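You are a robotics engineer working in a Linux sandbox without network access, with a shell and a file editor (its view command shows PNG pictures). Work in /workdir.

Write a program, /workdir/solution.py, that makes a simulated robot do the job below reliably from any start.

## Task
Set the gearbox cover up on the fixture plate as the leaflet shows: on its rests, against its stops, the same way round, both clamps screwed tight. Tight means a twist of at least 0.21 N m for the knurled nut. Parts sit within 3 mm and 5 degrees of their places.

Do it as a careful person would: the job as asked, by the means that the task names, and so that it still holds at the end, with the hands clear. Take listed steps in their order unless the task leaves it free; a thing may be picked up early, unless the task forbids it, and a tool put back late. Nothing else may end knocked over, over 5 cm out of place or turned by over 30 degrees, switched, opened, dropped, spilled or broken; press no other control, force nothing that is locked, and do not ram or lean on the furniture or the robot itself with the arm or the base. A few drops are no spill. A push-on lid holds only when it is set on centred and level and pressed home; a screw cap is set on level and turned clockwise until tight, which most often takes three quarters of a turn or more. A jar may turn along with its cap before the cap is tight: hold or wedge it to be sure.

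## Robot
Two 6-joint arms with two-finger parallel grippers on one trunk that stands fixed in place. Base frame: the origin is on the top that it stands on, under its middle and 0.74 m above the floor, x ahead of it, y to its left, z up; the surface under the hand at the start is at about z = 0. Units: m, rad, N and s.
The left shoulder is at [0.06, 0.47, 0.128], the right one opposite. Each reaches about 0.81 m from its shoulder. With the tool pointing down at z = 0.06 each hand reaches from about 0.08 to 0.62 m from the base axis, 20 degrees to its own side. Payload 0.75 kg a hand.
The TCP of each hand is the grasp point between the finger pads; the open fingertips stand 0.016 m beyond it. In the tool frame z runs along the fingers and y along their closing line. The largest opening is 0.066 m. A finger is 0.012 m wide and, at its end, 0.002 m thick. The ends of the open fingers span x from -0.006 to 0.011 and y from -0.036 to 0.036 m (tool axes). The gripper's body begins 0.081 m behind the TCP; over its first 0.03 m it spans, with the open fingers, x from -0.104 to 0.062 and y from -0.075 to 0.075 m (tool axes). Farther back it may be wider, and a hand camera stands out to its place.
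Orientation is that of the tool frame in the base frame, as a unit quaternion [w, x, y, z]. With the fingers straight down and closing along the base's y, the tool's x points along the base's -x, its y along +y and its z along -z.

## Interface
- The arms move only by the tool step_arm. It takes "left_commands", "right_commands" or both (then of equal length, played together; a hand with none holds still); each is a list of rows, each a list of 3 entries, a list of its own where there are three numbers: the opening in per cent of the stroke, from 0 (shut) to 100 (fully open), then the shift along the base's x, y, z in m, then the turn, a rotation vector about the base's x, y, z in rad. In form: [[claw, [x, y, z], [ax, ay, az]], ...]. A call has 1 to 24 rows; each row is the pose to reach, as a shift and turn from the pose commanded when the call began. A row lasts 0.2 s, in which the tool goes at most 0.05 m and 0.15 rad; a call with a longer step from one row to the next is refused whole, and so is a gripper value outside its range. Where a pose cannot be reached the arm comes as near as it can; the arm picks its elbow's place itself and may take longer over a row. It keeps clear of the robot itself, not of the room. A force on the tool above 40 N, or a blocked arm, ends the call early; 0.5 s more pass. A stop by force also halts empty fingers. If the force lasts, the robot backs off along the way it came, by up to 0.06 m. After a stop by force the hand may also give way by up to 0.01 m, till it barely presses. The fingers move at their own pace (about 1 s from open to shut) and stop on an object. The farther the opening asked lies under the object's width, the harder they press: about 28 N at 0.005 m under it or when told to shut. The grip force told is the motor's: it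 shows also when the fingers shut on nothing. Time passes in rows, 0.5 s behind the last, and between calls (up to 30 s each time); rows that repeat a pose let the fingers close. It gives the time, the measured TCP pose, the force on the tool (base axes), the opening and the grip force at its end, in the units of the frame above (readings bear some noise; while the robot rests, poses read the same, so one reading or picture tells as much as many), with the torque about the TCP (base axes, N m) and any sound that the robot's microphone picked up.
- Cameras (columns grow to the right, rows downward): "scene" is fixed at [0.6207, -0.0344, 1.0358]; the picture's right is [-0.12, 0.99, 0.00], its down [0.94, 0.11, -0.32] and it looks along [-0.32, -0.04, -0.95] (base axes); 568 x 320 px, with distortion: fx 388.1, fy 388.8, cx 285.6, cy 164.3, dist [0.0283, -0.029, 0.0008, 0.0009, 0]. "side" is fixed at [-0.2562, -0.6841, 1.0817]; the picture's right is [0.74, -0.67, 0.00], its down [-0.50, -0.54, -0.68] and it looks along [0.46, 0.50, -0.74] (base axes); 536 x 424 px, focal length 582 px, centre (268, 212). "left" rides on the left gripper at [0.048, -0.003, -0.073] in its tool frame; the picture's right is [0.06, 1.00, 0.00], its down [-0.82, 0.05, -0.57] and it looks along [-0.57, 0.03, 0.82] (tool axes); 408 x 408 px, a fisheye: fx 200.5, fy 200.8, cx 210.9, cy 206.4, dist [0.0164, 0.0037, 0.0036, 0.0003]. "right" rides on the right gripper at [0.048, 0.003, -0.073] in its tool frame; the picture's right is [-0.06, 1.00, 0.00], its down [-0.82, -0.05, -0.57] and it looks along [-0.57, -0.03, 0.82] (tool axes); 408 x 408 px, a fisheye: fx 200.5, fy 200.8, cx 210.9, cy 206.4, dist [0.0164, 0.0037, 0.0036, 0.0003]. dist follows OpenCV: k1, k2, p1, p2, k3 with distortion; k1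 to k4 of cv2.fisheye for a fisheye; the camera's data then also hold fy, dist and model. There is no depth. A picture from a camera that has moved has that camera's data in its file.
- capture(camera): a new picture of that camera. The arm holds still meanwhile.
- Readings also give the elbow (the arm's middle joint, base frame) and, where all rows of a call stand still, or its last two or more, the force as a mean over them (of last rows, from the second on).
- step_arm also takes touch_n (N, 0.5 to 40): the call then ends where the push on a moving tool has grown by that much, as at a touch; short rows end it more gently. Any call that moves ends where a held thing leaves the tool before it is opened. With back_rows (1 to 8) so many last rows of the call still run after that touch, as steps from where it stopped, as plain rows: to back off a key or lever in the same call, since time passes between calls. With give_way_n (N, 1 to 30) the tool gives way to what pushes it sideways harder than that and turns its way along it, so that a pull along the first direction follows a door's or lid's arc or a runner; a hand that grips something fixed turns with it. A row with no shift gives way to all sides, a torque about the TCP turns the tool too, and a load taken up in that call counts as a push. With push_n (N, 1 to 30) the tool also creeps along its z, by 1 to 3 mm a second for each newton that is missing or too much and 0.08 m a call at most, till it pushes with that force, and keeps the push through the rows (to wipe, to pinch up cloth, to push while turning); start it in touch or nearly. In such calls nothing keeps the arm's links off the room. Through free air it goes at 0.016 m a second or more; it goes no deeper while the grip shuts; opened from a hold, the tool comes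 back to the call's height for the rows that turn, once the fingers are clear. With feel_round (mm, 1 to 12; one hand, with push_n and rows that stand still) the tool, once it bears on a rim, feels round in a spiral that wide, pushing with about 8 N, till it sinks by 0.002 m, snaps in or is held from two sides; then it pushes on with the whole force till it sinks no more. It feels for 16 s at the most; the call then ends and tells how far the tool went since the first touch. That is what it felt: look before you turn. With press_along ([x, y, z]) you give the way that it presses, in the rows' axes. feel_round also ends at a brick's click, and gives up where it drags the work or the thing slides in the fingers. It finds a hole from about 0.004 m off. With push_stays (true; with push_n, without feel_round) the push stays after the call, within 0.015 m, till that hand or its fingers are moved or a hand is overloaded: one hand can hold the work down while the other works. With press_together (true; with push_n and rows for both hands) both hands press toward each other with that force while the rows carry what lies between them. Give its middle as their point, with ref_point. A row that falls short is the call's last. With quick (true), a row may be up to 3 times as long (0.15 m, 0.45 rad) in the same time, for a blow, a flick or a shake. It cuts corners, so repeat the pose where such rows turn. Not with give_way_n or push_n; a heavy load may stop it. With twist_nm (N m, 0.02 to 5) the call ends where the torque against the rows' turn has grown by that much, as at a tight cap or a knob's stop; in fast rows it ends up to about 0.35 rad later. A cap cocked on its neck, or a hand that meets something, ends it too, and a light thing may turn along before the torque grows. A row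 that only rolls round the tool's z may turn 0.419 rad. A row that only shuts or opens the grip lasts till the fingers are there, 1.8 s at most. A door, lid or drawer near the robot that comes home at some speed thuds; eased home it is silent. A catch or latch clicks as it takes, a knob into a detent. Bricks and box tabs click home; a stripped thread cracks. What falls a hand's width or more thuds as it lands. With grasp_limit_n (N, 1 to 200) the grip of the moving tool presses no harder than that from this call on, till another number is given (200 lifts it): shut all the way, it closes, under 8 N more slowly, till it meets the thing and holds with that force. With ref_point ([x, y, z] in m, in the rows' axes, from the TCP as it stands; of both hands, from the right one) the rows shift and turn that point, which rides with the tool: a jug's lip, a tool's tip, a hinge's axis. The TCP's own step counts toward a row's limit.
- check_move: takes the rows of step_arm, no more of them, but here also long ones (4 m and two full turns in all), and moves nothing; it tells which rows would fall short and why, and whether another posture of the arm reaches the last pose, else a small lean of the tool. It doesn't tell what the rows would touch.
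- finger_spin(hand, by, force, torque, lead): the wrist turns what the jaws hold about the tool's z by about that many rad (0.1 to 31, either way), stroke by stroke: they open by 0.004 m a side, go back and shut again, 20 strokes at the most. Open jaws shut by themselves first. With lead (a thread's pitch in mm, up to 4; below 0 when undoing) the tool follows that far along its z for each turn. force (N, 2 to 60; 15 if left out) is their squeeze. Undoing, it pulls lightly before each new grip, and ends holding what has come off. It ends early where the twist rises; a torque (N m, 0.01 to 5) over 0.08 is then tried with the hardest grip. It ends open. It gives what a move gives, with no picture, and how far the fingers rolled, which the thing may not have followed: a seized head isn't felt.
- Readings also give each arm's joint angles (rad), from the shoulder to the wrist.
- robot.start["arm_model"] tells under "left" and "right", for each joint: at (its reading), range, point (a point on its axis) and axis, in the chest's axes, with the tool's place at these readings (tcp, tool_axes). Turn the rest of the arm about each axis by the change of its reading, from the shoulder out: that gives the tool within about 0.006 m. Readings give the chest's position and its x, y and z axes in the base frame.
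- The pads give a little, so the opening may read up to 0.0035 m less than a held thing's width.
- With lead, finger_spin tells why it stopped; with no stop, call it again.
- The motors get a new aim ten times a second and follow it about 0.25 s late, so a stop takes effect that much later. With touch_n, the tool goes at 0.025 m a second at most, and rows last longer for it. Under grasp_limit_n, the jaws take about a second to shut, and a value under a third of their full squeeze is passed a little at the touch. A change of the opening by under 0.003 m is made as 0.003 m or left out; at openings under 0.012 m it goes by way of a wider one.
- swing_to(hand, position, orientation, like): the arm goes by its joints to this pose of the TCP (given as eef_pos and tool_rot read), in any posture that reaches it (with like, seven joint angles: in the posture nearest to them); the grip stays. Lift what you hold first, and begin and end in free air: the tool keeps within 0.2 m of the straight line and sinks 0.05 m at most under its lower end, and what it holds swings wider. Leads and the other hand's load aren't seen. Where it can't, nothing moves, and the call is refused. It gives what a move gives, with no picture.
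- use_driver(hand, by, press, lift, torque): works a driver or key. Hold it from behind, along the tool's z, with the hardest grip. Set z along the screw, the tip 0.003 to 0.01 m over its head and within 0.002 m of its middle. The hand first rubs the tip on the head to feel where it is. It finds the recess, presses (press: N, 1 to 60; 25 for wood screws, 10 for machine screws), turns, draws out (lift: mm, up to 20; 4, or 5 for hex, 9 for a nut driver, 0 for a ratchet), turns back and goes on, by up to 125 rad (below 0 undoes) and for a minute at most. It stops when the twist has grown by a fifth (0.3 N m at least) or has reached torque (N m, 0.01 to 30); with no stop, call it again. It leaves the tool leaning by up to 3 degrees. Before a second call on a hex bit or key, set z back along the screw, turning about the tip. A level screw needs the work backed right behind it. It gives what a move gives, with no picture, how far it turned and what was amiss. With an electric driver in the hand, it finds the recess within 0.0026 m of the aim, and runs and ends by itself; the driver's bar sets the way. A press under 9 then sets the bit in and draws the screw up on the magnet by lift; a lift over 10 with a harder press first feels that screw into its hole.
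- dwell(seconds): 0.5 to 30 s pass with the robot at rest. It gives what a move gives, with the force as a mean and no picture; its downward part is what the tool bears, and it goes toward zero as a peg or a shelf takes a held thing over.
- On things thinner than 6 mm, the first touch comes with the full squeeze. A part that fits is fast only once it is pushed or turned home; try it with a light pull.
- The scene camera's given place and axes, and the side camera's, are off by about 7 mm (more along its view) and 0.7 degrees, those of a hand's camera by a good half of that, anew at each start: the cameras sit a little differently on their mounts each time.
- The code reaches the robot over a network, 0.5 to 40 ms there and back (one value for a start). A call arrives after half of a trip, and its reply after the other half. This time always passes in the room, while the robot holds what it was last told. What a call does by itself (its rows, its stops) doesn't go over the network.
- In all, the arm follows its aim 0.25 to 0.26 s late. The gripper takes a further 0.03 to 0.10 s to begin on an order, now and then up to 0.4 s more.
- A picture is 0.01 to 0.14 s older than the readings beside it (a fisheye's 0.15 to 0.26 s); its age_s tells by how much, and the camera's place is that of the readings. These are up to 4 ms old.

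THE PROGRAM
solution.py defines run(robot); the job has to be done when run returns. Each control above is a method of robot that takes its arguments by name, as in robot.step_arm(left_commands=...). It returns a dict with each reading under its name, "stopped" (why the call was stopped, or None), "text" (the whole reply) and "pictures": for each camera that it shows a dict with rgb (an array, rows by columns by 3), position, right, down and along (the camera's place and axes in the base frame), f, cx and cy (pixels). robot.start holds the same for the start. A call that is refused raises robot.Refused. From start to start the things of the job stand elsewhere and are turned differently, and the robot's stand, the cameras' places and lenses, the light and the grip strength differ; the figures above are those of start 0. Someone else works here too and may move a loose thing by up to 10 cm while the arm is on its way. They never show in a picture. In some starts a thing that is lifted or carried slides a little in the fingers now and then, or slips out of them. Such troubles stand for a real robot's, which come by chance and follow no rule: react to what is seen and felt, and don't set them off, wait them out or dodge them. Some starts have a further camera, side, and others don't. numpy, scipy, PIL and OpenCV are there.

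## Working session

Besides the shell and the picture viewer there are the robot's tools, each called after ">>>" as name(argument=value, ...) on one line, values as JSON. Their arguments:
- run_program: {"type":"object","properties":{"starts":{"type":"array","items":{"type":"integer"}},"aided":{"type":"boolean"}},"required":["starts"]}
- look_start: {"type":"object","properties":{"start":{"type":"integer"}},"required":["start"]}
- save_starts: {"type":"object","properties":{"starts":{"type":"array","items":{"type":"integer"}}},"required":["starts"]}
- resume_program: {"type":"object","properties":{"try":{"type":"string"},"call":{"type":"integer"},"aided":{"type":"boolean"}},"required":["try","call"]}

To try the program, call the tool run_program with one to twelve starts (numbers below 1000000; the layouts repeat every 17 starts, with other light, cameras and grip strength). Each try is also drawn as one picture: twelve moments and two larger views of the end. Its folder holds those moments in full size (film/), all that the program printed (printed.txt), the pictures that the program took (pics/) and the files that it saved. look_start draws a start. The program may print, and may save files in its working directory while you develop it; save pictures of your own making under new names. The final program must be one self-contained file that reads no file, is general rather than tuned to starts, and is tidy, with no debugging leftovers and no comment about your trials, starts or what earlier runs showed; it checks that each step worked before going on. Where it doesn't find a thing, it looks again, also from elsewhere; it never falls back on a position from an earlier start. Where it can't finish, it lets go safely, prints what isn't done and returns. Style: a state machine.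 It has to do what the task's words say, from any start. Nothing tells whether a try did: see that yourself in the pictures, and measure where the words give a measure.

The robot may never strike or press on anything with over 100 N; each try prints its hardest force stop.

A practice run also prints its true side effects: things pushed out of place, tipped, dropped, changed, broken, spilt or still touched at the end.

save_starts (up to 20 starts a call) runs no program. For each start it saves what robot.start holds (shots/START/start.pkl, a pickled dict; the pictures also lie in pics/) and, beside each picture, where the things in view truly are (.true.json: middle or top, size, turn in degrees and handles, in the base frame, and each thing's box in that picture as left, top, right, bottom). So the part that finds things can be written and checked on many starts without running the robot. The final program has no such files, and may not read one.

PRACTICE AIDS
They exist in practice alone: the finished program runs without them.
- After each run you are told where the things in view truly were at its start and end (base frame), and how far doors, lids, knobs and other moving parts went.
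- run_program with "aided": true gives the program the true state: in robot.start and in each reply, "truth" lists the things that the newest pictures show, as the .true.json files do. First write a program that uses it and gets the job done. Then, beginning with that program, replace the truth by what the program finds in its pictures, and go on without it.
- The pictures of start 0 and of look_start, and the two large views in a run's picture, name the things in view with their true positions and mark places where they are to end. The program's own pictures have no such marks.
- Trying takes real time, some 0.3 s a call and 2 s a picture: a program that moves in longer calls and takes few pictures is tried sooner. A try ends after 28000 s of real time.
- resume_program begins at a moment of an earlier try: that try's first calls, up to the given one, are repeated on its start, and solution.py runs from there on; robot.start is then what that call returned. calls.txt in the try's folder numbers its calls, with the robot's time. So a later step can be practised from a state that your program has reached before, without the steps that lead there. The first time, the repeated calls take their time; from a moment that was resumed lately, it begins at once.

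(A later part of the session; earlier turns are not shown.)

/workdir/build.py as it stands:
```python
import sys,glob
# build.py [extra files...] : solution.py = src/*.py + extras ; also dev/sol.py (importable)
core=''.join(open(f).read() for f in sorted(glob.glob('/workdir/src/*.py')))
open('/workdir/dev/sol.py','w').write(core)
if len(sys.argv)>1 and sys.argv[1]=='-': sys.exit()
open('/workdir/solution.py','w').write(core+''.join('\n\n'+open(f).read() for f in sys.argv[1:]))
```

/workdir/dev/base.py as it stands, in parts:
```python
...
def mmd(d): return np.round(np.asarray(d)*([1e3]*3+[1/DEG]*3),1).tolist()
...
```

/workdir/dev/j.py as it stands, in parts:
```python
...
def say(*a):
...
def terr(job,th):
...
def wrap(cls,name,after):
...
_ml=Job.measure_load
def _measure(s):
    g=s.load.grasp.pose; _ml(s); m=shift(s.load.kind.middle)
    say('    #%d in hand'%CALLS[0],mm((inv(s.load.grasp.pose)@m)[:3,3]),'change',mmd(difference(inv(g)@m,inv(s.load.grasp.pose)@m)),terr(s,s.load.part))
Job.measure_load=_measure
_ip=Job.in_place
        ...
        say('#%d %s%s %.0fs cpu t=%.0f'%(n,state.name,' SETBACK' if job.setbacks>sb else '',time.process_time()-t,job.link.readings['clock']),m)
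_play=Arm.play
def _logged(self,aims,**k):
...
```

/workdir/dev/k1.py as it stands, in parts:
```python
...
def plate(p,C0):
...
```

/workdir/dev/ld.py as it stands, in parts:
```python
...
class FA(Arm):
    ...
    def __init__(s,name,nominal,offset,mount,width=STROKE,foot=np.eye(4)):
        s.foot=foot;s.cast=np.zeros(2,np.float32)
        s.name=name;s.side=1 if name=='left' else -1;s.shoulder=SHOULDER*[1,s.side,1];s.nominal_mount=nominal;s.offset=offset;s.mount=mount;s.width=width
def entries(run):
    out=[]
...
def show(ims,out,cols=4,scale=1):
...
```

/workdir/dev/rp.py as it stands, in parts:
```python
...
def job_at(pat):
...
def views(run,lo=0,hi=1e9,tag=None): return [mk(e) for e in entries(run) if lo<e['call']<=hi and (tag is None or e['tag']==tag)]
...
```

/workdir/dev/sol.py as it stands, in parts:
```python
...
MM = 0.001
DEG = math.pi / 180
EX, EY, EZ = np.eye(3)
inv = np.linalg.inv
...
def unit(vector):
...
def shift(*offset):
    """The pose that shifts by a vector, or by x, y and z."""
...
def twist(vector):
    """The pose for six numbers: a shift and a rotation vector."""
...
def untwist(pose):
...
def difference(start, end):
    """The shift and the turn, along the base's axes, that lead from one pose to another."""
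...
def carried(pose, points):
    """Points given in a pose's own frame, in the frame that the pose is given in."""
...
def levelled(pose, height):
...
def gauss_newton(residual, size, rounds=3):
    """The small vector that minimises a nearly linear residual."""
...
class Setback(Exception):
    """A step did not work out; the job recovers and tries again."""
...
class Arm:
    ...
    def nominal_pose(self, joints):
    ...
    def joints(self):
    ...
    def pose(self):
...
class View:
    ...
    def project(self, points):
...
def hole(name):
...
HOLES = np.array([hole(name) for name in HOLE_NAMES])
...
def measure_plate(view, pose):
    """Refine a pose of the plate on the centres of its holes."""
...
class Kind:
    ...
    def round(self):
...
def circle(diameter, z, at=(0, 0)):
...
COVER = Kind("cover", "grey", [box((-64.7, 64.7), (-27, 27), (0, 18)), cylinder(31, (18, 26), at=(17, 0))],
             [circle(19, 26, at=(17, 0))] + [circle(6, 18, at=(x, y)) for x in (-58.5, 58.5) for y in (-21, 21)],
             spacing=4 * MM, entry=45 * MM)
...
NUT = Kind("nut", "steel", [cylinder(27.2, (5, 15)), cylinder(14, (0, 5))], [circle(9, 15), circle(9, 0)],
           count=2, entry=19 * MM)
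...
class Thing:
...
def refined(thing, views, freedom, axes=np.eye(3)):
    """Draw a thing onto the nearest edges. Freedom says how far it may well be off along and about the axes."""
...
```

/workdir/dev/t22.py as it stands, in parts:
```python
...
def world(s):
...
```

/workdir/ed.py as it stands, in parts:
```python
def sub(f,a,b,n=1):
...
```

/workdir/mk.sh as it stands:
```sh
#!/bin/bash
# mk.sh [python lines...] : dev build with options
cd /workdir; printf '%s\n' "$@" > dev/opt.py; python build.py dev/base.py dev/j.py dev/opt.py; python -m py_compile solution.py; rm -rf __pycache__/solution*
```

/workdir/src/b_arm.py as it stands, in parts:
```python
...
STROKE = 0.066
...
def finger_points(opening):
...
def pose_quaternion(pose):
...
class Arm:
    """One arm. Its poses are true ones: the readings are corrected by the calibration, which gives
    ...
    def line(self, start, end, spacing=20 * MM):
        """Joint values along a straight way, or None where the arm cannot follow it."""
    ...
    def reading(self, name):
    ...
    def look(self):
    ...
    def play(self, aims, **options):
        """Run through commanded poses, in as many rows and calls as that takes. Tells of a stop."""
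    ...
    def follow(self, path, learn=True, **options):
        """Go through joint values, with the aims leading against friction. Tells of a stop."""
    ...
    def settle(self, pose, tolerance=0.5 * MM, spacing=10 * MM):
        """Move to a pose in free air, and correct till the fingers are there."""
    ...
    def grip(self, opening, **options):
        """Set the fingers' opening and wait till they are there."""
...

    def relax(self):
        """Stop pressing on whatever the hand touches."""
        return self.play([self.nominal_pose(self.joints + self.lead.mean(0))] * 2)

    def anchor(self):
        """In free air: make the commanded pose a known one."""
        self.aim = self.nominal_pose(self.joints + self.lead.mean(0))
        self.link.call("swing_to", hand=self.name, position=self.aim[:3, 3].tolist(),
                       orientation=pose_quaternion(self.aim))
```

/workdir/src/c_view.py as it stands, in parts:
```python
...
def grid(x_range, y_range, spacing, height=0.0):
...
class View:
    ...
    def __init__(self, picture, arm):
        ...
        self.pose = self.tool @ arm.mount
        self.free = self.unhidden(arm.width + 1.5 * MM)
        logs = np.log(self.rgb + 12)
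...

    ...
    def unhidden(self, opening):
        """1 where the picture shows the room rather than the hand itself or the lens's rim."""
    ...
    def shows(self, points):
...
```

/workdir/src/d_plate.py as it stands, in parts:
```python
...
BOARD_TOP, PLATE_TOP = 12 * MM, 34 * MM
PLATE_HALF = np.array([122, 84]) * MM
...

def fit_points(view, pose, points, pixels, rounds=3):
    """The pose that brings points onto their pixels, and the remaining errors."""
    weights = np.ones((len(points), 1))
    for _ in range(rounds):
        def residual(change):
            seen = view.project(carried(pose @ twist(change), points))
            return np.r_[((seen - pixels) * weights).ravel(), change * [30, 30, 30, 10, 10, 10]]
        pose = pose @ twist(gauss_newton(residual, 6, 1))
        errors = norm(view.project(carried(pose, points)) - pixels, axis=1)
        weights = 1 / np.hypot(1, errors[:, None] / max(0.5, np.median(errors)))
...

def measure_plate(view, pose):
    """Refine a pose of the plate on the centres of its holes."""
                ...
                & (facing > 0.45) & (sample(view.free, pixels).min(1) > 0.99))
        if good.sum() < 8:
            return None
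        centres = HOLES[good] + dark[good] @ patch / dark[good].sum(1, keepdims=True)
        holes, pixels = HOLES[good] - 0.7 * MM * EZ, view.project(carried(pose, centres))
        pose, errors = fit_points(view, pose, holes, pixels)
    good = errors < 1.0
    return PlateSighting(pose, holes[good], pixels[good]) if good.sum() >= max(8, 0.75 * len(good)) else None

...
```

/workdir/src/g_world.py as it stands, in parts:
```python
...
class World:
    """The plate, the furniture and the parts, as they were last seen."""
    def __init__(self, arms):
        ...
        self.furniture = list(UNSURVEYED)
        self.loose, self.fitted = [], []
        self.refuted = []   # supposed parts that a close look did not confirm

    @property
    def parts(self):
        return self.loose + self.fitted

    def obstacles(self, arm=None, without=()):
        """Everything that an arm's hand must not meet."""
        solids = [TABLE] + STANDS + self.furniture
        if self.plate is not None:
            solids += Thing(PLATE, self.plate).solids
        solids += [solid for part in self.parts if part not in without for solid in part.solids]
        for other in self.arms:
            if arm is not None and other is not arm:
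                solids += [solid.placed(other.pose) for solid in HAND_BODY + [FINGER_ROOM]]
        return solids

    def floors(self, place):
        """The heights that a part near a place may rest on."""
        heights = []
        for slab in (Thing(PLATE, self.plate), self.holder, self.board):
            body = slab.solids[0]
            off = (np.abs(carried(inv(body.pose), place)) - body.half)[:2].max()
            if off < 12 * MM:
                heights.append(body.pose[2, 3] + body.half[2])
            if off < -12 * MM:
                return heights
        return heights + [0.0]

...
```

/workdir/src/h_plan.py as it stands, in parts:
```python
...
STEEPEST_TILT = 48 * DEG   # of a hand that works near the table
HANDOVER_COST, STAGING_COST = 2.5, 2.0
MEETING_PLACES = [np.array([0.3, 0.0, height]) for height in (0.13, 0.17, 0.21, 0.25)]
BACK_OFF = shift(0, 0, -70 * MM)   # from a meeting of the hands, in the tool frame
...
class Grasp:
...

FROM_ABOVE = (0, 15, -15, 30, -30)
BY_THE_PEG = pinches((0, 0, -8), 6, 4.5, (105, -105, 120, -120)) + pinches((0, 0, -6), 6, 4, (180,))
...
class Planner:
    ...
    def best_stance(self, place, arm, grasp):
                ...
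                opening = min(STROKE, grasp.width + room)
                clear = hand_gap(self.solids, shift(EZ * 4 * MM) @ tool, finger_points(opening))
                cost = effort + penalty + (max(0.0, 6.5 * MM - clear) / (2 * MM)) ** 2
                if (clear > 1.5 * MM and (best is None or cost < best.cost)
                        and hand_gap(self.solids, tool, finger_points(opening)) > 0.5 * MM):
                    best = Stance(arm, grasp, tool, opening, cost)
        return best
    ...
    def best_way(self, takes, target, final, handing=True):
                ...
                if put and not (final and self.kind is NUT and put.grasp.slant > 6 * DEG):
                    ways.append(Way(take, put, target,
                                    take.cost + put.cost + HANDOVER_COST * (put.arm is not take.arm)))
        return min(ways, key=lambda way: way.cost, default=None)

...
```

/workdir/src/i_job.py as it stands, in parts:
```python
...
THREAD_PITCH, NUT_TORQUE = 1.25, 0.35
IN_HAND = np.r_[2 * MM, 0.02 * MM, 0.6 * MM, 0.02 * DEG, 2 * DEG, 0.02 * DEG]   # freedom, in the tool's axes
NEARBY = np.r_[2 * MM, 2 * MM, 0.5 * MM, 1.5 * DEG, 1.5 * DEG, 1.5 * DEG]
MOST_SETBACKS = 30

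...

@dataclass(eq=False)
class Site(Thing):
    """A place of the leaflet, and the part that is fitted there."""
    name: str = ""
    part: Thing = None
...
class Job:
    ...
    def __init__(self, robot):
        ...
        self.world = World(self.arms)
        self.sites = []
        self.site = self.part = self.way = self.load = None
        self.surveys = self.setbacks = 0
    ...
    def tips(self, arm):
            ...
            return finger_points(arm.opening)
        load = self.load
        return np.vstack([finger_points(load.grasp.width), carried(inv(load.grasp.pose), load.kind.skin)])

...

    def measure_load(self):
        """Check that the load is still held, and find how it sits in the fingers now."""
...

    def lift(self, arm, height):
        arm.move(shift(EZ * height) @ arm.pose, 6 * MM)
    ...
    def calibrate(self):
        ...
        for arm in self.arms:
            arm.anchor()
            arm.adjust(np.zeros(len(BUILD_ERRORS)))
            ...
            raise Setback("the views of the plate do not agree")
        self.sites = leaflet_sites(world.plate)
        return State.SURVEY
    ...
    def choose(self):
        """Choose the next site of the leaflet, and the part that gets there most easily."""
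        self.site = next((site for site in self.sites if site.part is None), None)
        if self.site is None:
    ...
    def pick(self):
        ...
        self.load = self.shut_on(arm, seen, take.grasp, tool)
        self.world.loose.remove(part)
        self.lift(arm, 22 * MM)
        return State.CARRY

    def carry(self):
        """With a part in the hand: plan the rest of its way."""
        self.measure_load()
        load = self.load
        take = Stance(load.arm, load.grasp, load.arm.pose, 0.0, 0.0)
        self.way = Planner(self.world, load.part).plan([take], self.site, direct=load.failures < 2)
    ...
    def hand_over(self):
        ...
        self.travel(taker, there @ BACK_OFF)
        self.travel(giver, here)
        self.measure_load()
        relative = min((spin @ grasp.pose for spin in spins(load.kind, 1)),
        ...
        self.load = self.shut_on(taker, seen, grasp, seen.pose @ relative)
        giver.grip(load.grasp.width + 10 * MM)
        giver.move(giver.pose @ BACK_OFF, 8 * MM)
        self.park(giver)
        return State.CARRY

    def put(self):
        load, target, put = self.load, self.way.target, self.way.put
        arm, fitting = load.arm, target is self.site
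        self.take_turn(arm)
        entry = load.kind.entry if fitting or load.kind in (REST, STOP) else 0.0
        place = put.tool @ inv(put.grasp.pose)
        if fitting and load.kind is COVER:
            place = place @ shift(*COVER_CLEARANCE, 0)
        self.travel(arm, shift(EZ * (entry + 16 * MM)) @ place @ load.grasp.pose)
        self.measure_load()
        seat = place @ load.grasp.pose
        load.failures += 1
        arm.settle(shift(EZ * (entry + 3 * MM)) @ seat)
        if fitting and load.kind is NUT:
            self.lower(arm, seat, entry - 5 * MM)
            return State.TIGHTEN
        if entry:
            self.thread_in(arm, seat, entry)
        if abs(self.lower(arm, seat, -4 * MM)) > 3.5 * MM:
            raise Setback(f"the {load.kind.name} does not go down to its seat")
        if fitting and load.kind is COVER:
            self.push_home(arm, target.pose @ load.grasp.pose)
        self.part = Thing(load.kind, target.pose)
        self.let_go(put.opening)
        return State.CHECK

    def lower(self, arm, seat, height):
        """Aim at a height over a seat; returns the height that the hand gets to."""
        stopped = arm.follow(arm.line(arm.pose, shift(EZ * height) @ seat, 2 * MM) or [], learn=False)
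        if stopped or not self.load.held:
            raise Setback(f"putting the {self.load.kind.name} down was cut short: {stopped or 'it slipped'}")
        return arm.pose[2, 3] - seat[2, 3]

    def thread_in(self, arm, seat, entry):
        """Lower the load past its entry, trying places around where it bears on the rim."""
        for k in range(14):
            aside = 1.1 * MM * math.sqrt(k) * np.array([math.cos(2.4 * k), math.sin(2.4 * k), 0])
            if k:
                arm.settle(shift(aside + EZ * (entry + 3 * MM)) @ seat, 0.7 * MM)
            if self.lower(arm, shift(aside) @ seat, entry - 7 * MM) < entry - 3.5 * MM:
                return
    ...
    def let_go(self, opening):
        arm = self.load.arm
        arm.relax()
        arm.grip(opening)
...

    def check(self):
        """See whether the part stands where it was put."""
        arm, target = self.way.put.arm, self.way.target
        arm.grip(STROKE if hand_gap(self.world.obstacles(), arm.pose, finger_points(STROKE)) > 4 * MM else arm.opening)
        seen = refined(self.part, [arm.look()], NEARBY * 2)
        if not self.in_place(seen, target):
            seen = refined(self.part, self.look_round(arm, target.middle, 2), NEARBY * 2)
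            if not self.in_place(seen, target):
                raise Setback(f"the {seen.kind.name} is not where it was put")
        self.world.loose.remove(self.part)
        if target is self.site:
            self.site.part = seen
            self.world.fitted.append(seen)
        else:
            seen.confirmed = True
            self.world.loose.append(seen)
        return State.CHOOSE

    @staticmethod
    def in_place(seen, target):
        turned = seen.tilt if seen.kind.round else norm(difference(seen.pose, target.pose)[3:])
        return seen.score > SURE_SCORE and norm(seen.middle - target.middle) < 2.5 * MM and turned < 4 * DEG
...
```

```bash
cd /workdir; cat runs/015_start7/log.txt; cat dev/t22.py
```

```text
left reach 0.612 [-1.03  0.69  0.96 -0.51  1.14 -2.24] [[1.3, 1.2, -4.9], [-0.6, -0.4, 1.7], [0.4, 0.2, -1.4]]
    on [[0.9, -0.2, -2.8], [0.7, 0.1, -2.5], [0.6, -0.2, 0.0]] [[3.9, -12.5, 6.0, 1.3, 3.0, 4.7], [-2.5, -36.8, -13.2, -8.1, -9.4, -2.6]]
left reach 0.515 [-1.1   0.6   1.11 -0.11  1.44 -1.6 ] [[1.3, 0.0, -3.0], [0.2, -0.5, -1.1], [-0.8, -0.3, -2.4]]
    on [[-1.3, -0.9, 0.5], [0.6, 0.1, 0.8], [0.6, 0.2, 1.8]] [[2.8, -23.9, 1.5, 3.1, 0.7, 4.2], [-2.6, -41.6, -13.2, -8.1, -0.3, -2.6]]
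left reach 0.568 [-1.03  0.9   0.56 -0.11  1.69  0.47] [[-0.5, 0.8, -5.3], [0.6, 1.0, -5.9], [-0.6, 0.2, 3.0]]
    on [[-0.1, -0.2, -0.2], [0.1, -0.8, 1.5], [-0.1, -0.8, 1.2]] [[2.1, -19.1, 7.2, 4.5, 5.5, 2.7], [-2.6, -49.2, -18.0, -4.1, -7.7, -2.6]]
left reach 0.361 [-0.79  0.1   1.89 -0.11  1.17 -0.79] [[-0.5, 1.3, 3.5], [0.4, -0.4, 3.9], [0.2, 0.5, 1.2]]
    on [[-0.4, -0.6, -1.2], [0.2, -0.9, -0.6], [-0.2, -0.6, -0.3]] [[2.0, -1.2, 0.8, 1.1, 5.5, 2.7], [-2.6, -44.4, -18.0, -4.1, -4.8, -0.2]]
right reach 0.515 [ 1.16  0.58  1.15 -0.02  1.39  0.71] [[-0.3, -0.7, -4.4], [0.2, -0.4, -2.3], [-0.4, 1.3, -1.2]]
    on [[-0.2, 0.3, -3.1], [-0.4, -0.6, -2.7], [-0.7, -1.2, -1.7]] [[-0.2, -20.1, 9.3, 3.2, 4.2, 1.0], [-1.2, -22.8, -17.6, 0.1, -12.1, -4.2]]
right reach 0.546 [ 0.98  0.72  0.91 -0.02  1.49 -0.47] [[1.2, -0.7, 2.9], [0.7, 0.1, -0.2], [-1.3, -0.1, 0.2]]
    on [[-0.9, 0.6, -0.9], [-0.6, 0.2, -1.1], [-0.4, 0.5, -0.7]] [[1.9, -5.6, -1.3, 2.6, 5.0, 1.4], [-1.5, -22.8, -18.6, 1.0, -3.3, -5.0]]
right reach 0.441 [ 1.01  0.32  1.55 -0.02  1.26  1.06] [[1.6, -0.1, -1.1], [-1.2, 0.6, -0.6], [0.8, -0.3, -1.2]]
    on [[0.2, -0.8, -0.4], [-0.7, 0.0, 1.4], [-1.0, -0.5, 1.6]] [[3.4, -15.5, 4.2, 2.4, 5.0, 1.6], [-1.5, -27.6, -18.6, 0.0, -5.0, -5.0]]
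right reach 0.294 [ 0.63 -0.15  2.14 -0.02  1.13  0.68] [[-0.3, -0.0, 5.5], [0.3, 0.5, 1.9], [-1.3, 0.4, -1.6]]
    on [[0.9, 1.5, 0.4], [0.5, 0.9, 1.3], [-0.2, 0.1, 1.6]] [[-0.6, 0.1, -0.7, 0.7, 5.0, -0.2], [-2.4, -29.5, -18.6, -0.0, -1.9, -4.5]]
#91 PUT SETBACK 0s cpu t=338 
from ld import *
from lay import things
import sys
N=np.eye(4)
def arms():
    A=[]
    for n in('left','right'):
        a=FA(n,N,np.zeros(6),N);A.append(a)
    return A
def world(s):
    T=things(s);W=World(arms());W.plate=true_plate(T);b=[t for t in T if t['name'].endswith('board')][0]['centre']
    W.board=Thing(BOARD,shift(b[0],b[1],0)); W.holder=Thing(HOLDER,W.board.pose@shift(HOLDER_PLACE))
    L=[t['centre'][1] for t in T if t['name']=='leaflet'] or [b[1]+.04]
    W.furniture=W.board.solids+W.holder.solids+[LEAFLET_STAND.placed(shift(b[0]+.171,L[0] if s else -.093,0))]
    W.parts=[true_part(t) for t in T if t['name'] in NAMES];return W
def sites(W):
    P=W.plate
    return [Thing(REST,P@shift(hole(h))) for h in REST_HOLES]+[Thing(STOP,P@shift(hole(h))) for h in STOP_HOLES]+[Thing(COVER,P@shift(0,0,.016))]+[Thing(CLAMP,P@shift(hole(h))) for h in STUD_HOLES]+[Thing(NUT,P@shift(hole(h)+EZ*.042)) for h in STUD_HOLES]
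if __name__=='__main__':
 for s in range(int(sys.argv[1]),17,int(sys.argv[2])):
    W=world(s);done=[];line=f'{s}:';t0=time.time()
    for site in sites(W):
        line+=' '+site.kind.name[0]
        for leg in range(3):
            O=[]
            for p in W.parts:
                if p.kind is site.kind and p not in done:
                    pl=Planner(W,p);w=pl.plan(pl.stances(p),site)
                    if w:O.append((w.cost,p,w,pl))
            if not O: line+='[NONE]';break
            c,p,w,pl=min(O,key=lambda o:o[0]);d=lambda st:st.arm.name[0].upper()+('%.0f'%(st.grasp.slant/DEG) if st.grasp.slant>.01 else '')
            line+='[%s%s %.1f]'%(d(w.take),'>'+d(w.put) if w.put.arm is not w.take.arm else '',c)
            if w.put.arm is not w.take.arm:
                try: h,t=pl.meeting(w.take.arm,w.take.grasp,w.put.arm,w.put.grasp);line+='z%.0f'%(h[2,3]*100)
                except Setback: line+='NOMEET'
            p.pose=w.target.pose
            if w.target is site: done.append(p);break
    print(line,'%.0fs'%(time.time()-t0),flush=True)
```

```bash
cd /workdir/dev; python ../build.py -; cat > t25.py <<'E'
from rp import *
def recs(run):
    out=[]
    with open(f'/workdir/runs/{run}/joints.pkl','rb') as f:
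        while True:
            try: out.append(pickle.load(f))
            except EOFError: return out
def jac(a,q):
    p=a.nominal_pose(q); return np.column_stack([difference(p,a.nominal_pose(q+1e-5*e))/1e-5 for e in np.eye(6)])
A={n:FA(n,np.eye(4),np.zeros(6),np.eye(4)) for n in('left','right')}
if __name__=='__main__':
  R=recs('015_start7')
  np.set_printoptions(precision=1,floatmode='fixed')
  for r in R[:22]:
    a=A[r['arm']]; tau=jac(a,r['q']).T@np.r_[r['F'],r['M']]
    print(r['call'],r['arm'][0],'last step',(r['aims'][-1]-r['aims'][max(0,len(r['aims'])-3)])*1e3,'aim-q',(r['aims'][-1]-r['q'])*1e3,'tau',tau)
  np.set_printoptions(precision=2)
  for n in A:
    X=[r for r in R if r['arm']==n]; T=np.array([jac(A[n],r['q']).T@np.r_[r['F'],r['M']] for r in X]);E=np.array([r['aims'][-1]-r['q'] for r in X]);Q=np.array([r['q'] for r in X])
    for i in range(6):
        B=np.column_stack([T[:,i],np.ones(len(X))]+([np.sin(Q[:,1]+.2),np.sin(Q[:,1]+Q[:,2])] if i in(1,2) else []))
        c=np.linalg.lstsq(B,E[:,i],rcond=None)[0];print(n,i,'K',round(-1/c[0],1),c[1:]*1e3,'res %.1f'%((B@c-E[:,i]).std()*1e3),'of %.1f'%(E[:,i].std()*1e3))
E
python t25.py; python lay.py
```

```text
92 l last step [0.0 0.0 0.0 0.0 0.0 0.0] aim-q [ -3.6  -8.0 -13.8  -1.8  -7.3  -3.0] tau [-0.9  0.9  3.4  0.4  3.0  0.0]
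93 l last step [ 1.7  1.7  7.4 -4.2 -7.6 16.7] aim-q [  2.3  -7.5 -11.4  -1.6   5.0   2.0] tau [ 0.2 -1.9 -2.1 -0.4 -1.1  0.0]
94 l last step [ 1.7  1.7  7.4 -4.2 -7.6 16.7] aim-q [ 4.2 -7.3 -0.3 -5.6 -3.1 10.9] tau [-0.0 -1.7 -1.5 -0.3 -0.6 -0.0]
95 l last step [ 1.7  1.7  7.4 -4.2 -7.6 16.7] aim-q [  3.9 -12.5   6.0  -8.1  -9.4   4.7] tau [-0.5 -1.8 -1.0 -0.4 -0.1  0.0]
96 l last step [ 0.0 -2.0  7.1 -2.1 -7.3  0.0] aim-q [  2.7 -40.8   3.3  -5.0  -3.9   0.9] tau [ 0.7 -0.9 -3.3 -0.4 -2.7  0.0]
97 l last step [0.0 0.0 0.0 0.0 0.0 0.0] aim-q [ -4.1 -38.7   0.6   4.6  -3.0  -1.5] tau [ 0.7  0.6 -0.9  0.1 -1.2  0.0]
98 l last step [0.0 0.0 0.0 0.0 0.0 0.0] aim-q [ -3.6 -38.9   5.6   5.1  -7.0  -2.4] tau [ 1.2 -0.6 -2.7 -0.1 -2.1  0.0]
99 l last step [0.0 0.0 0.0 0.0 0.0 0.0] aim-q [ -2.7 -49.7   2.0   1.3  -0.8   3.2] tau [ 0.6  0.5 -2.7  0.1 -2.7 -0.0]
100 l last step [ 1.7  1.7  6.6  4.2 -7.9 16.7] aim-q [  2.3 -17.9   2.7  -0.3  -5.0   2.4] tau [-0.1 -1.6 -2.5 -0.2 -1.4 -0.0]
101 l last step [ 1.7  1.7  6.6  4.2 -7.9 16.7] aim-q [  0.4 -20.4   3.5   5.0  -2.8  -3.8] tau [ 0.3 -1.6 -2.3 -0.0 -1.3  0.0]
102 l last step [ 1.7  1.7  6.6  4.2 -7.9 16.7] aim-q [  2.8 -23.9   1.5   3.1  -0.3   5.3] tau [ 0.4 -1.6 -2.7  0.0 -1.6 -0.0]
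103 l last step [0.0 0.0 0.0 0.0 0.0 0.0] aim-q [  4.6 -42.8   5.1  -5.2  -3.3   3.6] tau [ 0.2 -0.8 -3.2 -0.1 -2.4  0.0]
104 l last step [ 0.9 19.5  5.3  1.4 -5.9  0.0] aim-q [  2.0 -23.9   4.0   2.2  -2.8   0.7] tau [ 0.4 -1.6 -2.6 -0.0 -1.5  0.0]
105 l last step [ 0.0  0.9  3.8  0.0 -4.7  0.0] aim-q [ -3.0 -19.6  -0.0   1.3   1.2  -0.5] tau [ 0.3 -1.6 -2.4 -0.0 -1.3 -0.0]
106 l last step [0.0 0.0 0.0 0.0 0.0 0.0] aim-q [  3.8  -1.2 -31.0  -1.5  13.7   5.5] tau [-1.1  2.8  4.2 -0.2  3.9  0.0]
107 l last step [  1.7  -3.5  15.6   4.2 -12.2  16.7] aim-q [  4.2 -56.3  12.0   1.1 -11.6   3.7] tau [ 0.4 -0.5 -2.4  0.1 -2.8  0.0]
108 l last step [  1.7  -3.5  15.6   4.2 -12.2  16.7] aim-q [  2.7 -51.5  -6.6   0.6   2.8   2.7] tau [ 0.5 -1.7 -4.7  0.0 -4.9  0.0]
109 l last step [  1.7  -3.5  15.6   4.2 -12.2  16.7] aim-q [  2.1 -49.2   7.2   4.5  -7.7   2.7] tau [-0.2 -1.3 -3.2 -0.2 -3.4  0.0]
110 l last step [-5.4  0.0  5.1  2.0 -4.9  0.0] aim-q [ -2.9 -49.6   7.3   6.2  -7.4   0.5] tau [ 0.8 -2.5 -4.6  0.1 -4.2  0.0]
111 l last step [ 0.0 -1.4  7.4  0.0 -5.9 -0.0] aim-q [ -2.4 -53.1  19.6   5.6 -14.3   0.4] tau [ 1.1 -2.2 -4.4  0.2 -4.1  0.0]
112 l last step [ 0.0 -2.0 10.0 -0.0 -7.3 -0.0] aim-q [ -2.1 -52.3  17.1   5.5 -12.5   1.6] tau [ 0.1 -2.2 -4.4 -0.2 -4.0  0.0]
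113 l last step [0.0 0.0 0.0 0.0 0.0 0.0] aim-q [  4.4 -36.7   5.4  -0.8  -3.0   1.4] tau [ 0.5 -0.1 -3.1  0.1 -2.1  0.0]
left 0 K 461.6 [1.50] res 2.6 of 2.8
left 1 K -451.7 [ 230.23  -15.04 -250.15] res 15.3 of 19.4
left 2 K 271.0 [ 38.90   6.01 -50.43] res 5.8 of 9.2
left 3 K -112.1 [1.06] res 3.7 of 4.0
left 4 K -761.3 [-1.35] res 4.9 of 5.5
left 5 K 0.0 [1.62] res 2.7 of 2.9
right 0 K 248.0 [0.12] res 2.2 of 2.6
right 1 K -1308.3 [ 280.97   29.49 -317.78] res 10.3 of 10.7
right 2 K 361.1 [ 59.10   4.29 -67.47] res 3.8 of 6.9
right 3 K 221.2 [1.06] res 2.2 of 2.3
right 4 K -762.2 [-4.31] res 4.0 of 4.3
right 5 K -inf [1.09] res 3.4 of 3.4
0: P(342,-90 y-90) r(327,85,26) r(422,331,8 y5 t90) r(376,240,25) s(473,-146,33) s(415,164,33) s(564,188,9 y89 t90) C(472,140 y93) k(430,-280 y-90) k(430,-360 y-90) n(501,-340,20) n(359,-454,13 y177 t90) B(372,-90)
1: P(342,-40 y-90) r(378,213,20 y-22 t90) r(327,190,26) r(327,160,25) s(457,-33,33) s(342,233,33) s(404,307,33) C(472,190 y93) k(430,-230 y-90) k(430,-310 y-90) n(322,-320,20) n(392,-379,20) B(372,-40)
2: P(292,-90 y-90) r(310,208,20 y66 t90) r(294,243,25) r(373,253,25) s(430,-48,33) s(449,240,33) s(515,199,9 y90 t90) C(422,140 y93) k(380,-280 y-90) k(380,-360 y-90) n(291,-397,20) n(359,-456,13 y32 t90) B(322,-90)
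3: P(292,-90 y-90) r(243,211,20 y-110 t90) r(268,50,20 y-23 t90) r(476,215,25) s(328,101,21 y154 t90) s(389,285,12 y-14 t75) s(305,188,33) C(422,140 y93) k(380,-280 y-90) k(380,-360 y-90) n(272,-245,20) n(363,-454,13 y-2 t90) B(322,-90)
4: P(394,-42 y-73) r(350,239,25) r(433,292,25) r(308,217,20 y-159 t90) s(362,138,33) s(470,309,33) s(525,246,33) C(472,190 y93) k(430,-230 y-90) k(430,-310 y-90) n(322,-230,20) n(351,-317,20) B(372,-40)
5: P(374,-40 y-14) r(412,211,25) r(359,187,25) r(327,245,26) s(363,121,21 y-112 t90) s(456,301,33) s(402,295,33) C(472,190 y93) k(430,-230 y-90) k(430,-310 y-90) n(509,-349,20) n(349,-342,20) B(372,-40)
6: P(375,-67 y-23) r(375,164,20 y157 t90) r(385,248,25) r(470,252,25) s(363,76,21 y-41 t90) s(427,241,33) s(351,227,21 y145 t90) C(472,140 y93) k(430,-280 y-90) k(430,-360 y-90) n(322,-280,20) n(353,-344,20) B(372,-90)
7: P(336,-98 y-2) r(304,180,25) r(277,140,26) r(370,235,25) s(334,22,33) s(410,252,33) s(309,213,33) C(422,140 y93) k(380,-280 y-90) k(380,-360 y-90) n(381,-425,20) n(466,-351,20) B(322,-90)
8: P(342,-40 y-90) r(370,185,25) r(343,233,25) r(459,299,25) s(479,77,33) s(398,280,33) s(333,170,33) C(472,190 y93) k(430,-230 y-90) k(430,-310 y-90) n(351,-264,20) n(406,-400,12 y-65 t53) B(372,-40)
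9: P(342,-40 y-90) r(334,158,20 y-163 t90) r(476,283,25) r(604,251,8 y-122 t90) s(477,-61,33) s(322,223,33) s(433,321,21) C(472,190 y93) k(430,-230 y-90) k(430,-310 y-90) n(391,-399,13 y89 t56) n(356,-307,20) B(372,-40)
10: P(342,-90 y-90) r(405,207,25) r(363,162,25) r(384,269,13) s(497,-76,33) s(322,216,33) s(484,245,33) C(472,140 y93) k(430,-280 y-90) k(430,-360 y-90) n(450,-449,13 y121 t62) n(363,-455,13 y-5 t90) B(372,-90)
11: P(292,-90 y-90) r(291,231,25) r(308,157,25) r(375,313,13 y-177 t180) s(283,-239,33) s(409,248,33) s(317,195,33) C(422,140 y93) k(380,-280 y-90) k(380,-360 y-90) n(297,-390,20) n(401,-414,20) B(322,-90)
12: P(342,-90 y-90) r(439,272,13) r(373,254,25) r(593,203,13 y83 t180) s(345,129,22 y-59 t90) s(390,215,33) s(335,241,33) C(472,140 y93) k(430,-280 y-90) k(430,-360 y-90) n(321,-306,20) n(504,-403,20) B(372,-90)
13: P(290,-103 y-173) r(324,178,25) r(296,232,25) r(277,195,26) s(437,19,33) s(260,182,21 y22 t90) s(349,218,33) C(422,140 y93) k(380,-280 y-90) k(380,-360 y-90) n(272,-280,20) n(463,-335,20) B(322,-90)
14: P(292,-90 y-90) r(296,147,25) r(428,251,25) r(327,228,25) s(404,-169,33) s(492,202,21) s(304,181,33) C(422,140 y93) k(380,-280 y-90) k(380,-360 y-90) n(347,-449,12 y-57 t57) n(310,-338,20) B(322,-90)
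15: P(342,-90 y-90) r(328,213,25) r(410,160,25) r(497,238,25) s(455,-57,33) s(381,244,33) s(420,257,33) C(472,140 y93) k(430,-280 y-90) k(430,-360 y-90) n(325,-375,20) n(385,-427,20) B(372,-90)
16: P(292,-90 y-90) r(269,100,25) r(446,243,25) r(299,244,25) s(448,-129,33) s(363,169,22 y111 t90) s(315,157,21 y114 t90) C(422,140 y93) k(380,-280 y-90) k(380,-360 y-90) n(272,-280,20) n(275,-449,13 y1 t57) B(322,-90)/workdir/dev/t25.py:22: RuntimeWarning: divide by zero encountered in scalar divide
  c=np.linalg.lstsq(B,E[:,i],rcond=None)[0];print(n,i,'K',round(-1/c[0],1),c[1:]*1e3,'res %.1f'%((B@c-E[:,i]).std()*1e3),'of %.1f'%(E[:,i].std()*1e3))
```

```bash
cd /workdir/dev; cat > t26.py <<'E'
from rp import *
ims=[]
for run,cp,call in (('013_start7','cp_0091_PUT',93),('013_start1','cp_0093_PUT',95),('013_start1','cp_0123_PUT',126)):
    j=job_at(run+'/'+cp+'.pkl'); v=views(run,call-1,call)[0]
    im=cv2.resize(v.rgb*(.7+.3*v.free[...,None])*1.5,None,fx=1.5,fy=1.5,interpolation=cv2.INTER_CUBIC)
    for p in v.project(carried(j.world.plate,HOLES)): cv2.circle(im,tuple(np.round((p+.5)*1.5-.5).astype(int).tolist()),1,(0,255,0),-1)
    ims.append(im[::-1,::-1]); s=measure_plate(v,j.world.plate)
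    print(s and (len(s.holes),mmd(difference(j.world.plate@shift(hole('C3')),s.pose@shift(hole('C3'))))))
show(ims,'a',3)
E
python t26.py
```

```text
(14, [-0.4, 0.4, -0.1, 0.7, -0.1, 0.1])
(27, [0.1, 0.1, 0.0, -0.1, -0.4, 0.1])
(27, [-0.1, -0.2, 0.1, -0.2, -0.0, -0.1])
```

View /workdir/v/a.png

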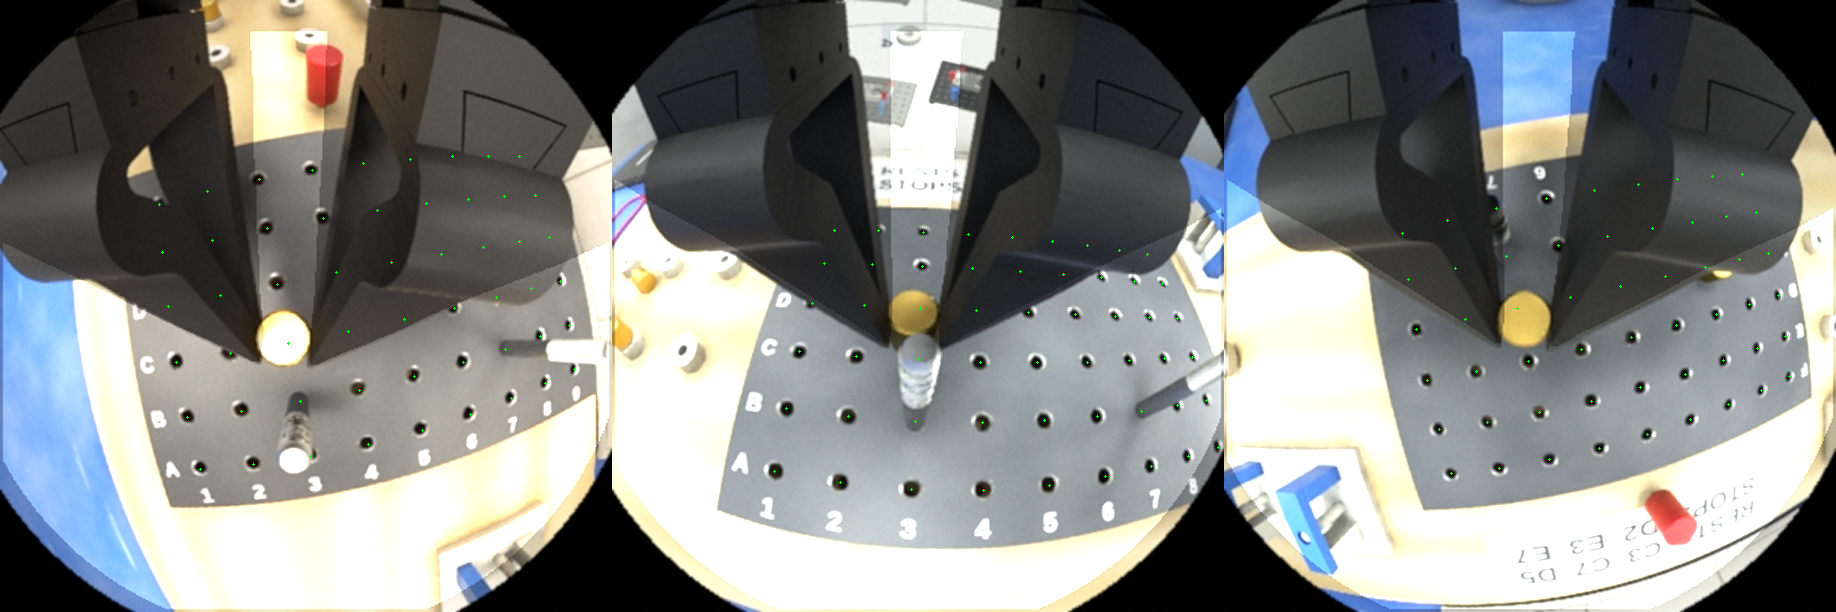

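```bash
cd /workdir; cat > /tmp/p1.py <<'E'
import sys; sys.path.insert(0,'/workdir')
from ed import sub
import re
# arm
sub('src/b_arm.py','''    def relax(self):
        """Stop pressing on whatever the hand touches."""
        return self.play([self.nominal_pose(self.joints + self.lead.mean(0))] * 2)

    def anchor(self):
        """In free air: make the commanded pose a known one."""
        self.aim = self.nominal_pose(self.joints + self.lead.mean(0))
        self.link.call("swing_to", hand=self.name, position=self.aim[:3, 3].tolist(),
                       orientation=pose_quaternion(self.aim))
''','''    def relax(self):
        """Command the pose that the arm has, so that it presses on nothing and its aim is known."""
        self.aim = self.nominal_pose(self.joints + self.lead.mean(0))
        self.link.call("swing_to", hand=self.name, position=self.aim[:3, 3].tolist(),
                       orientation=pose_quaternion(self.aim), like=list(self.reading("joint angles")))

    def feel_round(self):
        """Press the load down and feel round for the hole that it bears beside."""
        still = [[0, [0, 0, 0], [0, 0, 0]]] * 3
        self.link.call("step_arm", **{f"{self.name}_commands": still}, push_n=7, feel_round=4, press_along=[0, 0, -1])
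        self.relax()
''')
sub('src/c_view.py','self.free = self.unhidden(arm.width + 1.5 * MM)','self.free = self.unhidden(arm.width + (1.5 if arm.opening else 6) * MM)')
# plate
sub('src/d_plate.py','''def fit_points(view, pose, points, pixels, rounds=3):
    """The pose that brings points onto their pixels, and the remaining errors."""
    weights = np.ones((len(points), 1))
    for _ in range(rounds):
        def residual(change):
            seen = view.project(carried(pose @ twist(change), points))
            return np.r_[((seen - pixels) * weights).ravel(), change * [30, 30, 30, 10, 10, 10]]
        pose = pose @ twist(gauss_newton(residual, 6, 1))
''','''def fit_points(view, start, points, pixels, slack=LOOSELY):
    """The pose that brings points onto their pixels, and the remaining errors."""
    pose, weights = start, np.ones((len(points), 1))
    for _ in range(3):
        def residual(change):
            trial = pose @ twist(change)
            return np.r_[((view.project(carried(trial, points)) - pixels) * weights).ravel(),
                         untwist(inv(start) @ trial) / slack]
        pose = pose @ twist(gauss_newton(residual, 6, 1))
''')
sub('src/d_plate.py','''

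@dataclass
class PlateSighting:''','''# How far a pose of the plate may move to make up for one pixel: before and after the calibration.
LOOSELY = np.r_[[60 * MM] * 3, [10 * DEG] * 3]
CLOSELY = np.r_[10 * MM, 10 * MM, 1.5 * MM, 0.5 * DEG, 0.5 * DEG, 2 * DEG]


@dataclass
class PlateSighting:''')
sub('src/d_plate.py','def measure_plate(view, pose):','def measure_plate(view, pose, slack=LOOSELY, fewest=8):')
sub('src/d_plate.py','        if good.sum() < 8:\n            return None\n        centres','        if good.sum() < fewest:\n            return None\n        centres')
sub('src/d_plate.py','pose, errors = fit_points(view, pose, holes, pixels)','pose, errors = fit_points(view, pose, holes, pixels, slack)')
sub('src/d_plate.py','max(8, 0.75 * len(good))','max(fewest, 0.75 * len(good))')
# world
sub('src/g_world.py','''        self.loose, self.fitted = [], []
''','''        self.sites, self.loose = [], []
''')
sub('src/g_world.py','''    @property
    def parts(self):
        return self.loose + self.fitted
''','''    @property
    def fitted(self):
        return [site.part for site in self.sites if site.part]

    @property
    def parts(self):
        return self.loose + self.fitted

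    def on_plate(self, thing):
        return bool((np.abs(carried(inv(self.plate), thing.middle)[:2]) < PLATE_HALF).all())

    def move_plate(self, pose):
        """Take a new pose of the plate; what is on it goes along."""
        pose = levelled(pose, PLATE_TOP)
        for thing in filter(self.on_plate, self.sites + self.parts):
            thing.pose = pose @ inv(self.plate) @ thing.pose
        self.plate = pose

    def track_plate(self, view):
        """Follow the plate, which stands loose, by the holes that a view shows."""
        for offset in sorted(grid((-8 * MM, 9 * MM), (-8 * MM, 9 * MM), 4 * MM).reshape(-1, 3), key=norm):
            seen = measure_plate(view, shift(offset) @ self.plate, CLOSELY, 6)
            if seen:
                self.move_plate(seen.pose)
                return
''')
# planner
sub('src/h_plan.py','FROM_ABOVE = (0, 15, -15, 30, -30)','FROM_ABOVE = (0, 8, -8, 16, -16, 30, -30)')
sub('src/h_plan.py','HANDOVER_COST, STAGING_COST = 2.5, 2.0','HANDOVER_COST, STAGING_COST = 2.5, 2.0\nTILT_COST = 12   # per square radian, of a hand that fits a part: pressing bends a tilted wrist')
sub('src/h_plan.py','''                clear = hand_gap(self.solids, shift(EZ * 4 * MM) @ tool, finger_points(opening))
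                cost = effort + penalty + (max(0.0, 6.5 * MM - clear) / (2 * MM)) ** 2
                if (clear > 1.5 * MM and (best is None or cost < best.cost)
                        and hand_gap(self.solids, tool, finger_points(opening)) > 0.5 * MM):
''','''                tips = np.vstack([finger_points(opening), finger_points(grasp.width)])
                clear = min(hand_gap(self.solids, shift(EZ * height * MM) @ tool, tips) for height in (4, 14, 28))
                cost = effort + penalty + (max(0.0, 6.5 * MM - clear) / (2 * MM)) ** 2
                if (clear > 1.5 * MM and (best is None or cost < best.cost)
                        and hand_gap(self.solids, tool, tips) > 0.5 * MM):
''')
sub('src/h_plan.py','''                    ways.append(Way(take, put, target,
                                    take.cost + put.cost + HANDOVER_COST * (put.arm is not take.arm)))
''','''                    ways.append(Way(take, put, target, take.cost + put.cost + HANDOVER_COST * (put.arm is not take.arm)
                                    + TILT_COST * put.grasp.slant ** 2 * self.world.on_plate(target)))
''')
s=open('/workdir/src/i_job.py').read()
s=s.replace('''        self.sites = []
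''','').replace('self.sites = leaflet_sites(world.plate)','world.sites = leaflet_sites(world.plate)').replace('in self.sites','in self.world.sites').replace('arm.anchor()','arm.relax()')
a=s.index('    def measure_load(self):'); b=s.index('    def lift(self')
s=s[:a]+'''    def measure_load(self, freedom):
        """Check that the load is still held, and find how it sits in the fingers. Returns the view."""
        load = self.load
        if not load.held:
            raise Setback(f"the {load.kind.name} is no longer in the fingers")
        view, part = load.arm.look(), load.part
        across = unit(view.tool[:3, 1] * [1, 1, 0])
        axes = np.column_stack([np.cross(across, EZ), across, EZ])
        seen = refined(part, [view], freedom, axes)
        for slide in np.array([3, 6, 9]) * MM:
            slid = refined(Thing(load.kind, shift(-EZ * slide) @ part.pose), [view], freedom, axes)
            seen = slid if slid.score > seen.score + 0.1 else seen
        if seen.score > 0.15:
            load.grasp = Grasp(inv(seen.pose) @ view.tool, load.grasp.width)
        return view

'''+s[b:]
s=s.replace('''IN_HAND = np.r_[2 * MM, 0.02 * MM, 0.6 * MM, 0.02 * DEG, 2 * DEG, 0.02 * DEG]   # freedom, in the tool's axes
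''','''# How far a load may be from where it is supposed, along and about: the pads, their closing line, the vertical.
JUST_TAKEN = np.r_[1.5 * MM, 1.5 * MM, 0.05 * MM, 0.02 * DEG, 0.3 * DEG, 0.3 * DEG]
CARRIED = np.r_[0.25 * MM, 0.25 * MM, 0.6 * MM, 0.02 * DEG, 0.5 * DEG, 0.1 * DEG]
''')
s=s.replace('''        self.world.loose.remove(part)
        self.lift(arm, 22 * MM)''','''        self.world.loose.remove(part)
        self.measure_load(JUST_TAKEN)
        self.lift(arm, 22 * MM)''')
s=s.replace('''        self.measure_load()
        load = self.load
        take =''','''        load = self.load
        take =''')
s=s.replace('''        self.travel(giver, here)
        self.measure_load()''','''        self.travel(giver, here)
        self.measure_load(CARRIED)''')
s=s.replace('''        giver.grip(load.grasp.width + 10 * MM)
''','''        giver.grip(load.grasp.width + 10 * MM)
        self.measure_load(JUST_TAKEN)
''')
a=s.index('    def put(self):'); b=s.index('    def check(self):')
s=s[:a]+'''    def put(self):
        world, load, target = self.world, self.load, self.way.target
        arm, kind, fitting = load.arm, load.kind, target is self.site
        entry = kind.entry if world.on_plate(target) else 0.0
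        place = self.way.put.tool @ inv(self.way.put.grasp.pose)
        if fitting and kind is COVER:
            place = place @ shift(*COVER_CLEARANCE, 0)
        self.take_turn(arm)
        hover = shift(EZ * (entry + 18 * MM)) @ place @ load.grasp.pose
        self.travel(arm, hover)
        arm.settle(hover, 2.5 * MM)
        view, plate = self.measure_load(CARRIED), world.plate
        if entry:
            world.track_plate(view)
            place = world.plate @ inv(plate) @ place
        seat = place @ load.grasp.pose
        load.failures += 1
        arm.settle(shift(EZ * (entry + 5 * MM)) @ seat)
        self.part = Thing(kind, target.pose if fitting else place)
        if fitting and kind is NUT:
            self.lower(arm, seat, entry - 8 * MM)
            return State.TIGHTEN
        if entry and self.lower(arm, seat, entry - 13 * MM) > entry - 5 * MM and kind is not COVER:
            arm.feel_round()
            seat = shift(*difference(seat, arm.pose)[:2], 0) @ seat
        if arm.pose[2, 3] > seat[2, 3] + entry - 4 * MM and entry:
            raise Setback(f"the {kind.name} does not find its way in")
        if self.lower(arm, seat, -5 * MM) > 5 * MM:
            raise Setback(f"the {kind.name} does not go down to its seat")
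        if fitting and kind is COVER:
            self.push_home(arm, target.pose @ load.grasp.pose)
        self.let_go(self.way.put.opening)
        return State.CHECK

    def lower(self, arm, seat, height):
        """Aim at a height over a seat; returns the height that the hand gets to."""
        stopped = arm.follow(arm.line(arm.pose, shift(EZ * height) @ seat, 2 * MM) or [], learn=False)
        if stopped or not self.load.held:
            raise Setback(f"putting the {self.load.kind.name} down was cut short: {stopped or 'it slipped'}")
        return arm.pose[2, 3] - seat[2, 3]

    def push_home(self, arm, seat):
        """Slide the cover against the two long-side stops and then against the end stop."""
        beyond = -2.5 * MM * np.sign(COVER_CLEARANCE)
        for offset in ((COVER_CLEARANCE[0], beyond[1]), beyond):
            self.lower(arm, shift(self.world.plate[:3, :2] @ offset) @ seat, -1 * MM)

    def let_go(self, opening):
        arm = self.load.arm
        arm.relax()
        arm.grip(opening)
        self.load = None
        self.world.loose.append(self.part)
        self.lift(arm, 30 * MM)

    def tighten(self):
        raise NotImplementedError

'''+s[b:]
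a=s.index('    def check(self):'); b=s.index('    @staticmethod\n    def in_place')
s=s[:a]+'''    def check(self):
        """See whether the part stands where it was put."""
        world, arm, part = self.world, self.way.put.arm, self.part
        if hand_gap(world.obstacles(), arm.pose, finger_points(STROKE)) > 4 * MM:
            arm.grip(STROKE)
        view = arm.look()
        world.track_plate(view)
        seen = refined(part, [view], SETTLED)
        if not self.in_place(seen, part):
            seen = refined(part, self.look_round(arm, part.middle, 2), SETTLED)
            if not self.in_place(seen, part):
                raise Setback(f"the {seen.kind.name} is not where it was put")
        world.loose.remove(part)
        if self.way.target is self.site:
            self.site.part = seen
        else:
            seen.confirmed = True
            world.loose.append(seen)
        return State.CHOOSE

'''+s[b:]
s=s.replace('MOST_SETBACKS = 30','SETTLED = np.r_[3 * MM, 3 * MM, MM, DEG, DEG, 3 * DEG]\nMOST_SETBACKS = 30')
open('/workdir/src/i_job.py','w').write(s)
s=open('/workdir/dev/j.py').read()
s=s.replace('def _measure(s):\n    g=s.load.grasp.pose; _ml(s);','def _measure(s,fr):\n    g=s.load.grasp.pose; v=_ml(s,fr);').replace("terr(s,s.load.part))\n","terr(s,s.load.part)); return v\n")
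s=s[:s.index('_play=Arm.play')]+'''wrap(Arm,'feel_round',lambda s,r:'')
_mp=World.move_plate
def _move(s,pose):
    old=s.plate; _mp(s,pose); say('    #%d plate'%CALLS[0],[mmd(difference(old,s.plate))[k] for k in (0,1,5)])
World.move_plate=_move
'''
open('/workdir/dev/j.py','w').write(s)
s=open('/workdir/dev/ld.py').read()
s=s.replace('    width=0\n','    width=0\n    opening=STROKE\n').replace('s.width=width\n','s.width=width;s.opening=0 if width<.06 else STROKE\n')
open('/workdir/dev/ld.py','w').write(s)
E
python /tmp/p1.py; ./mk.sh "UNTIL=lambda j:j.state in (State.TIGHTEN.name,State.TIGHTEN,State.RECOVER)"
```

```text
(no output)
```

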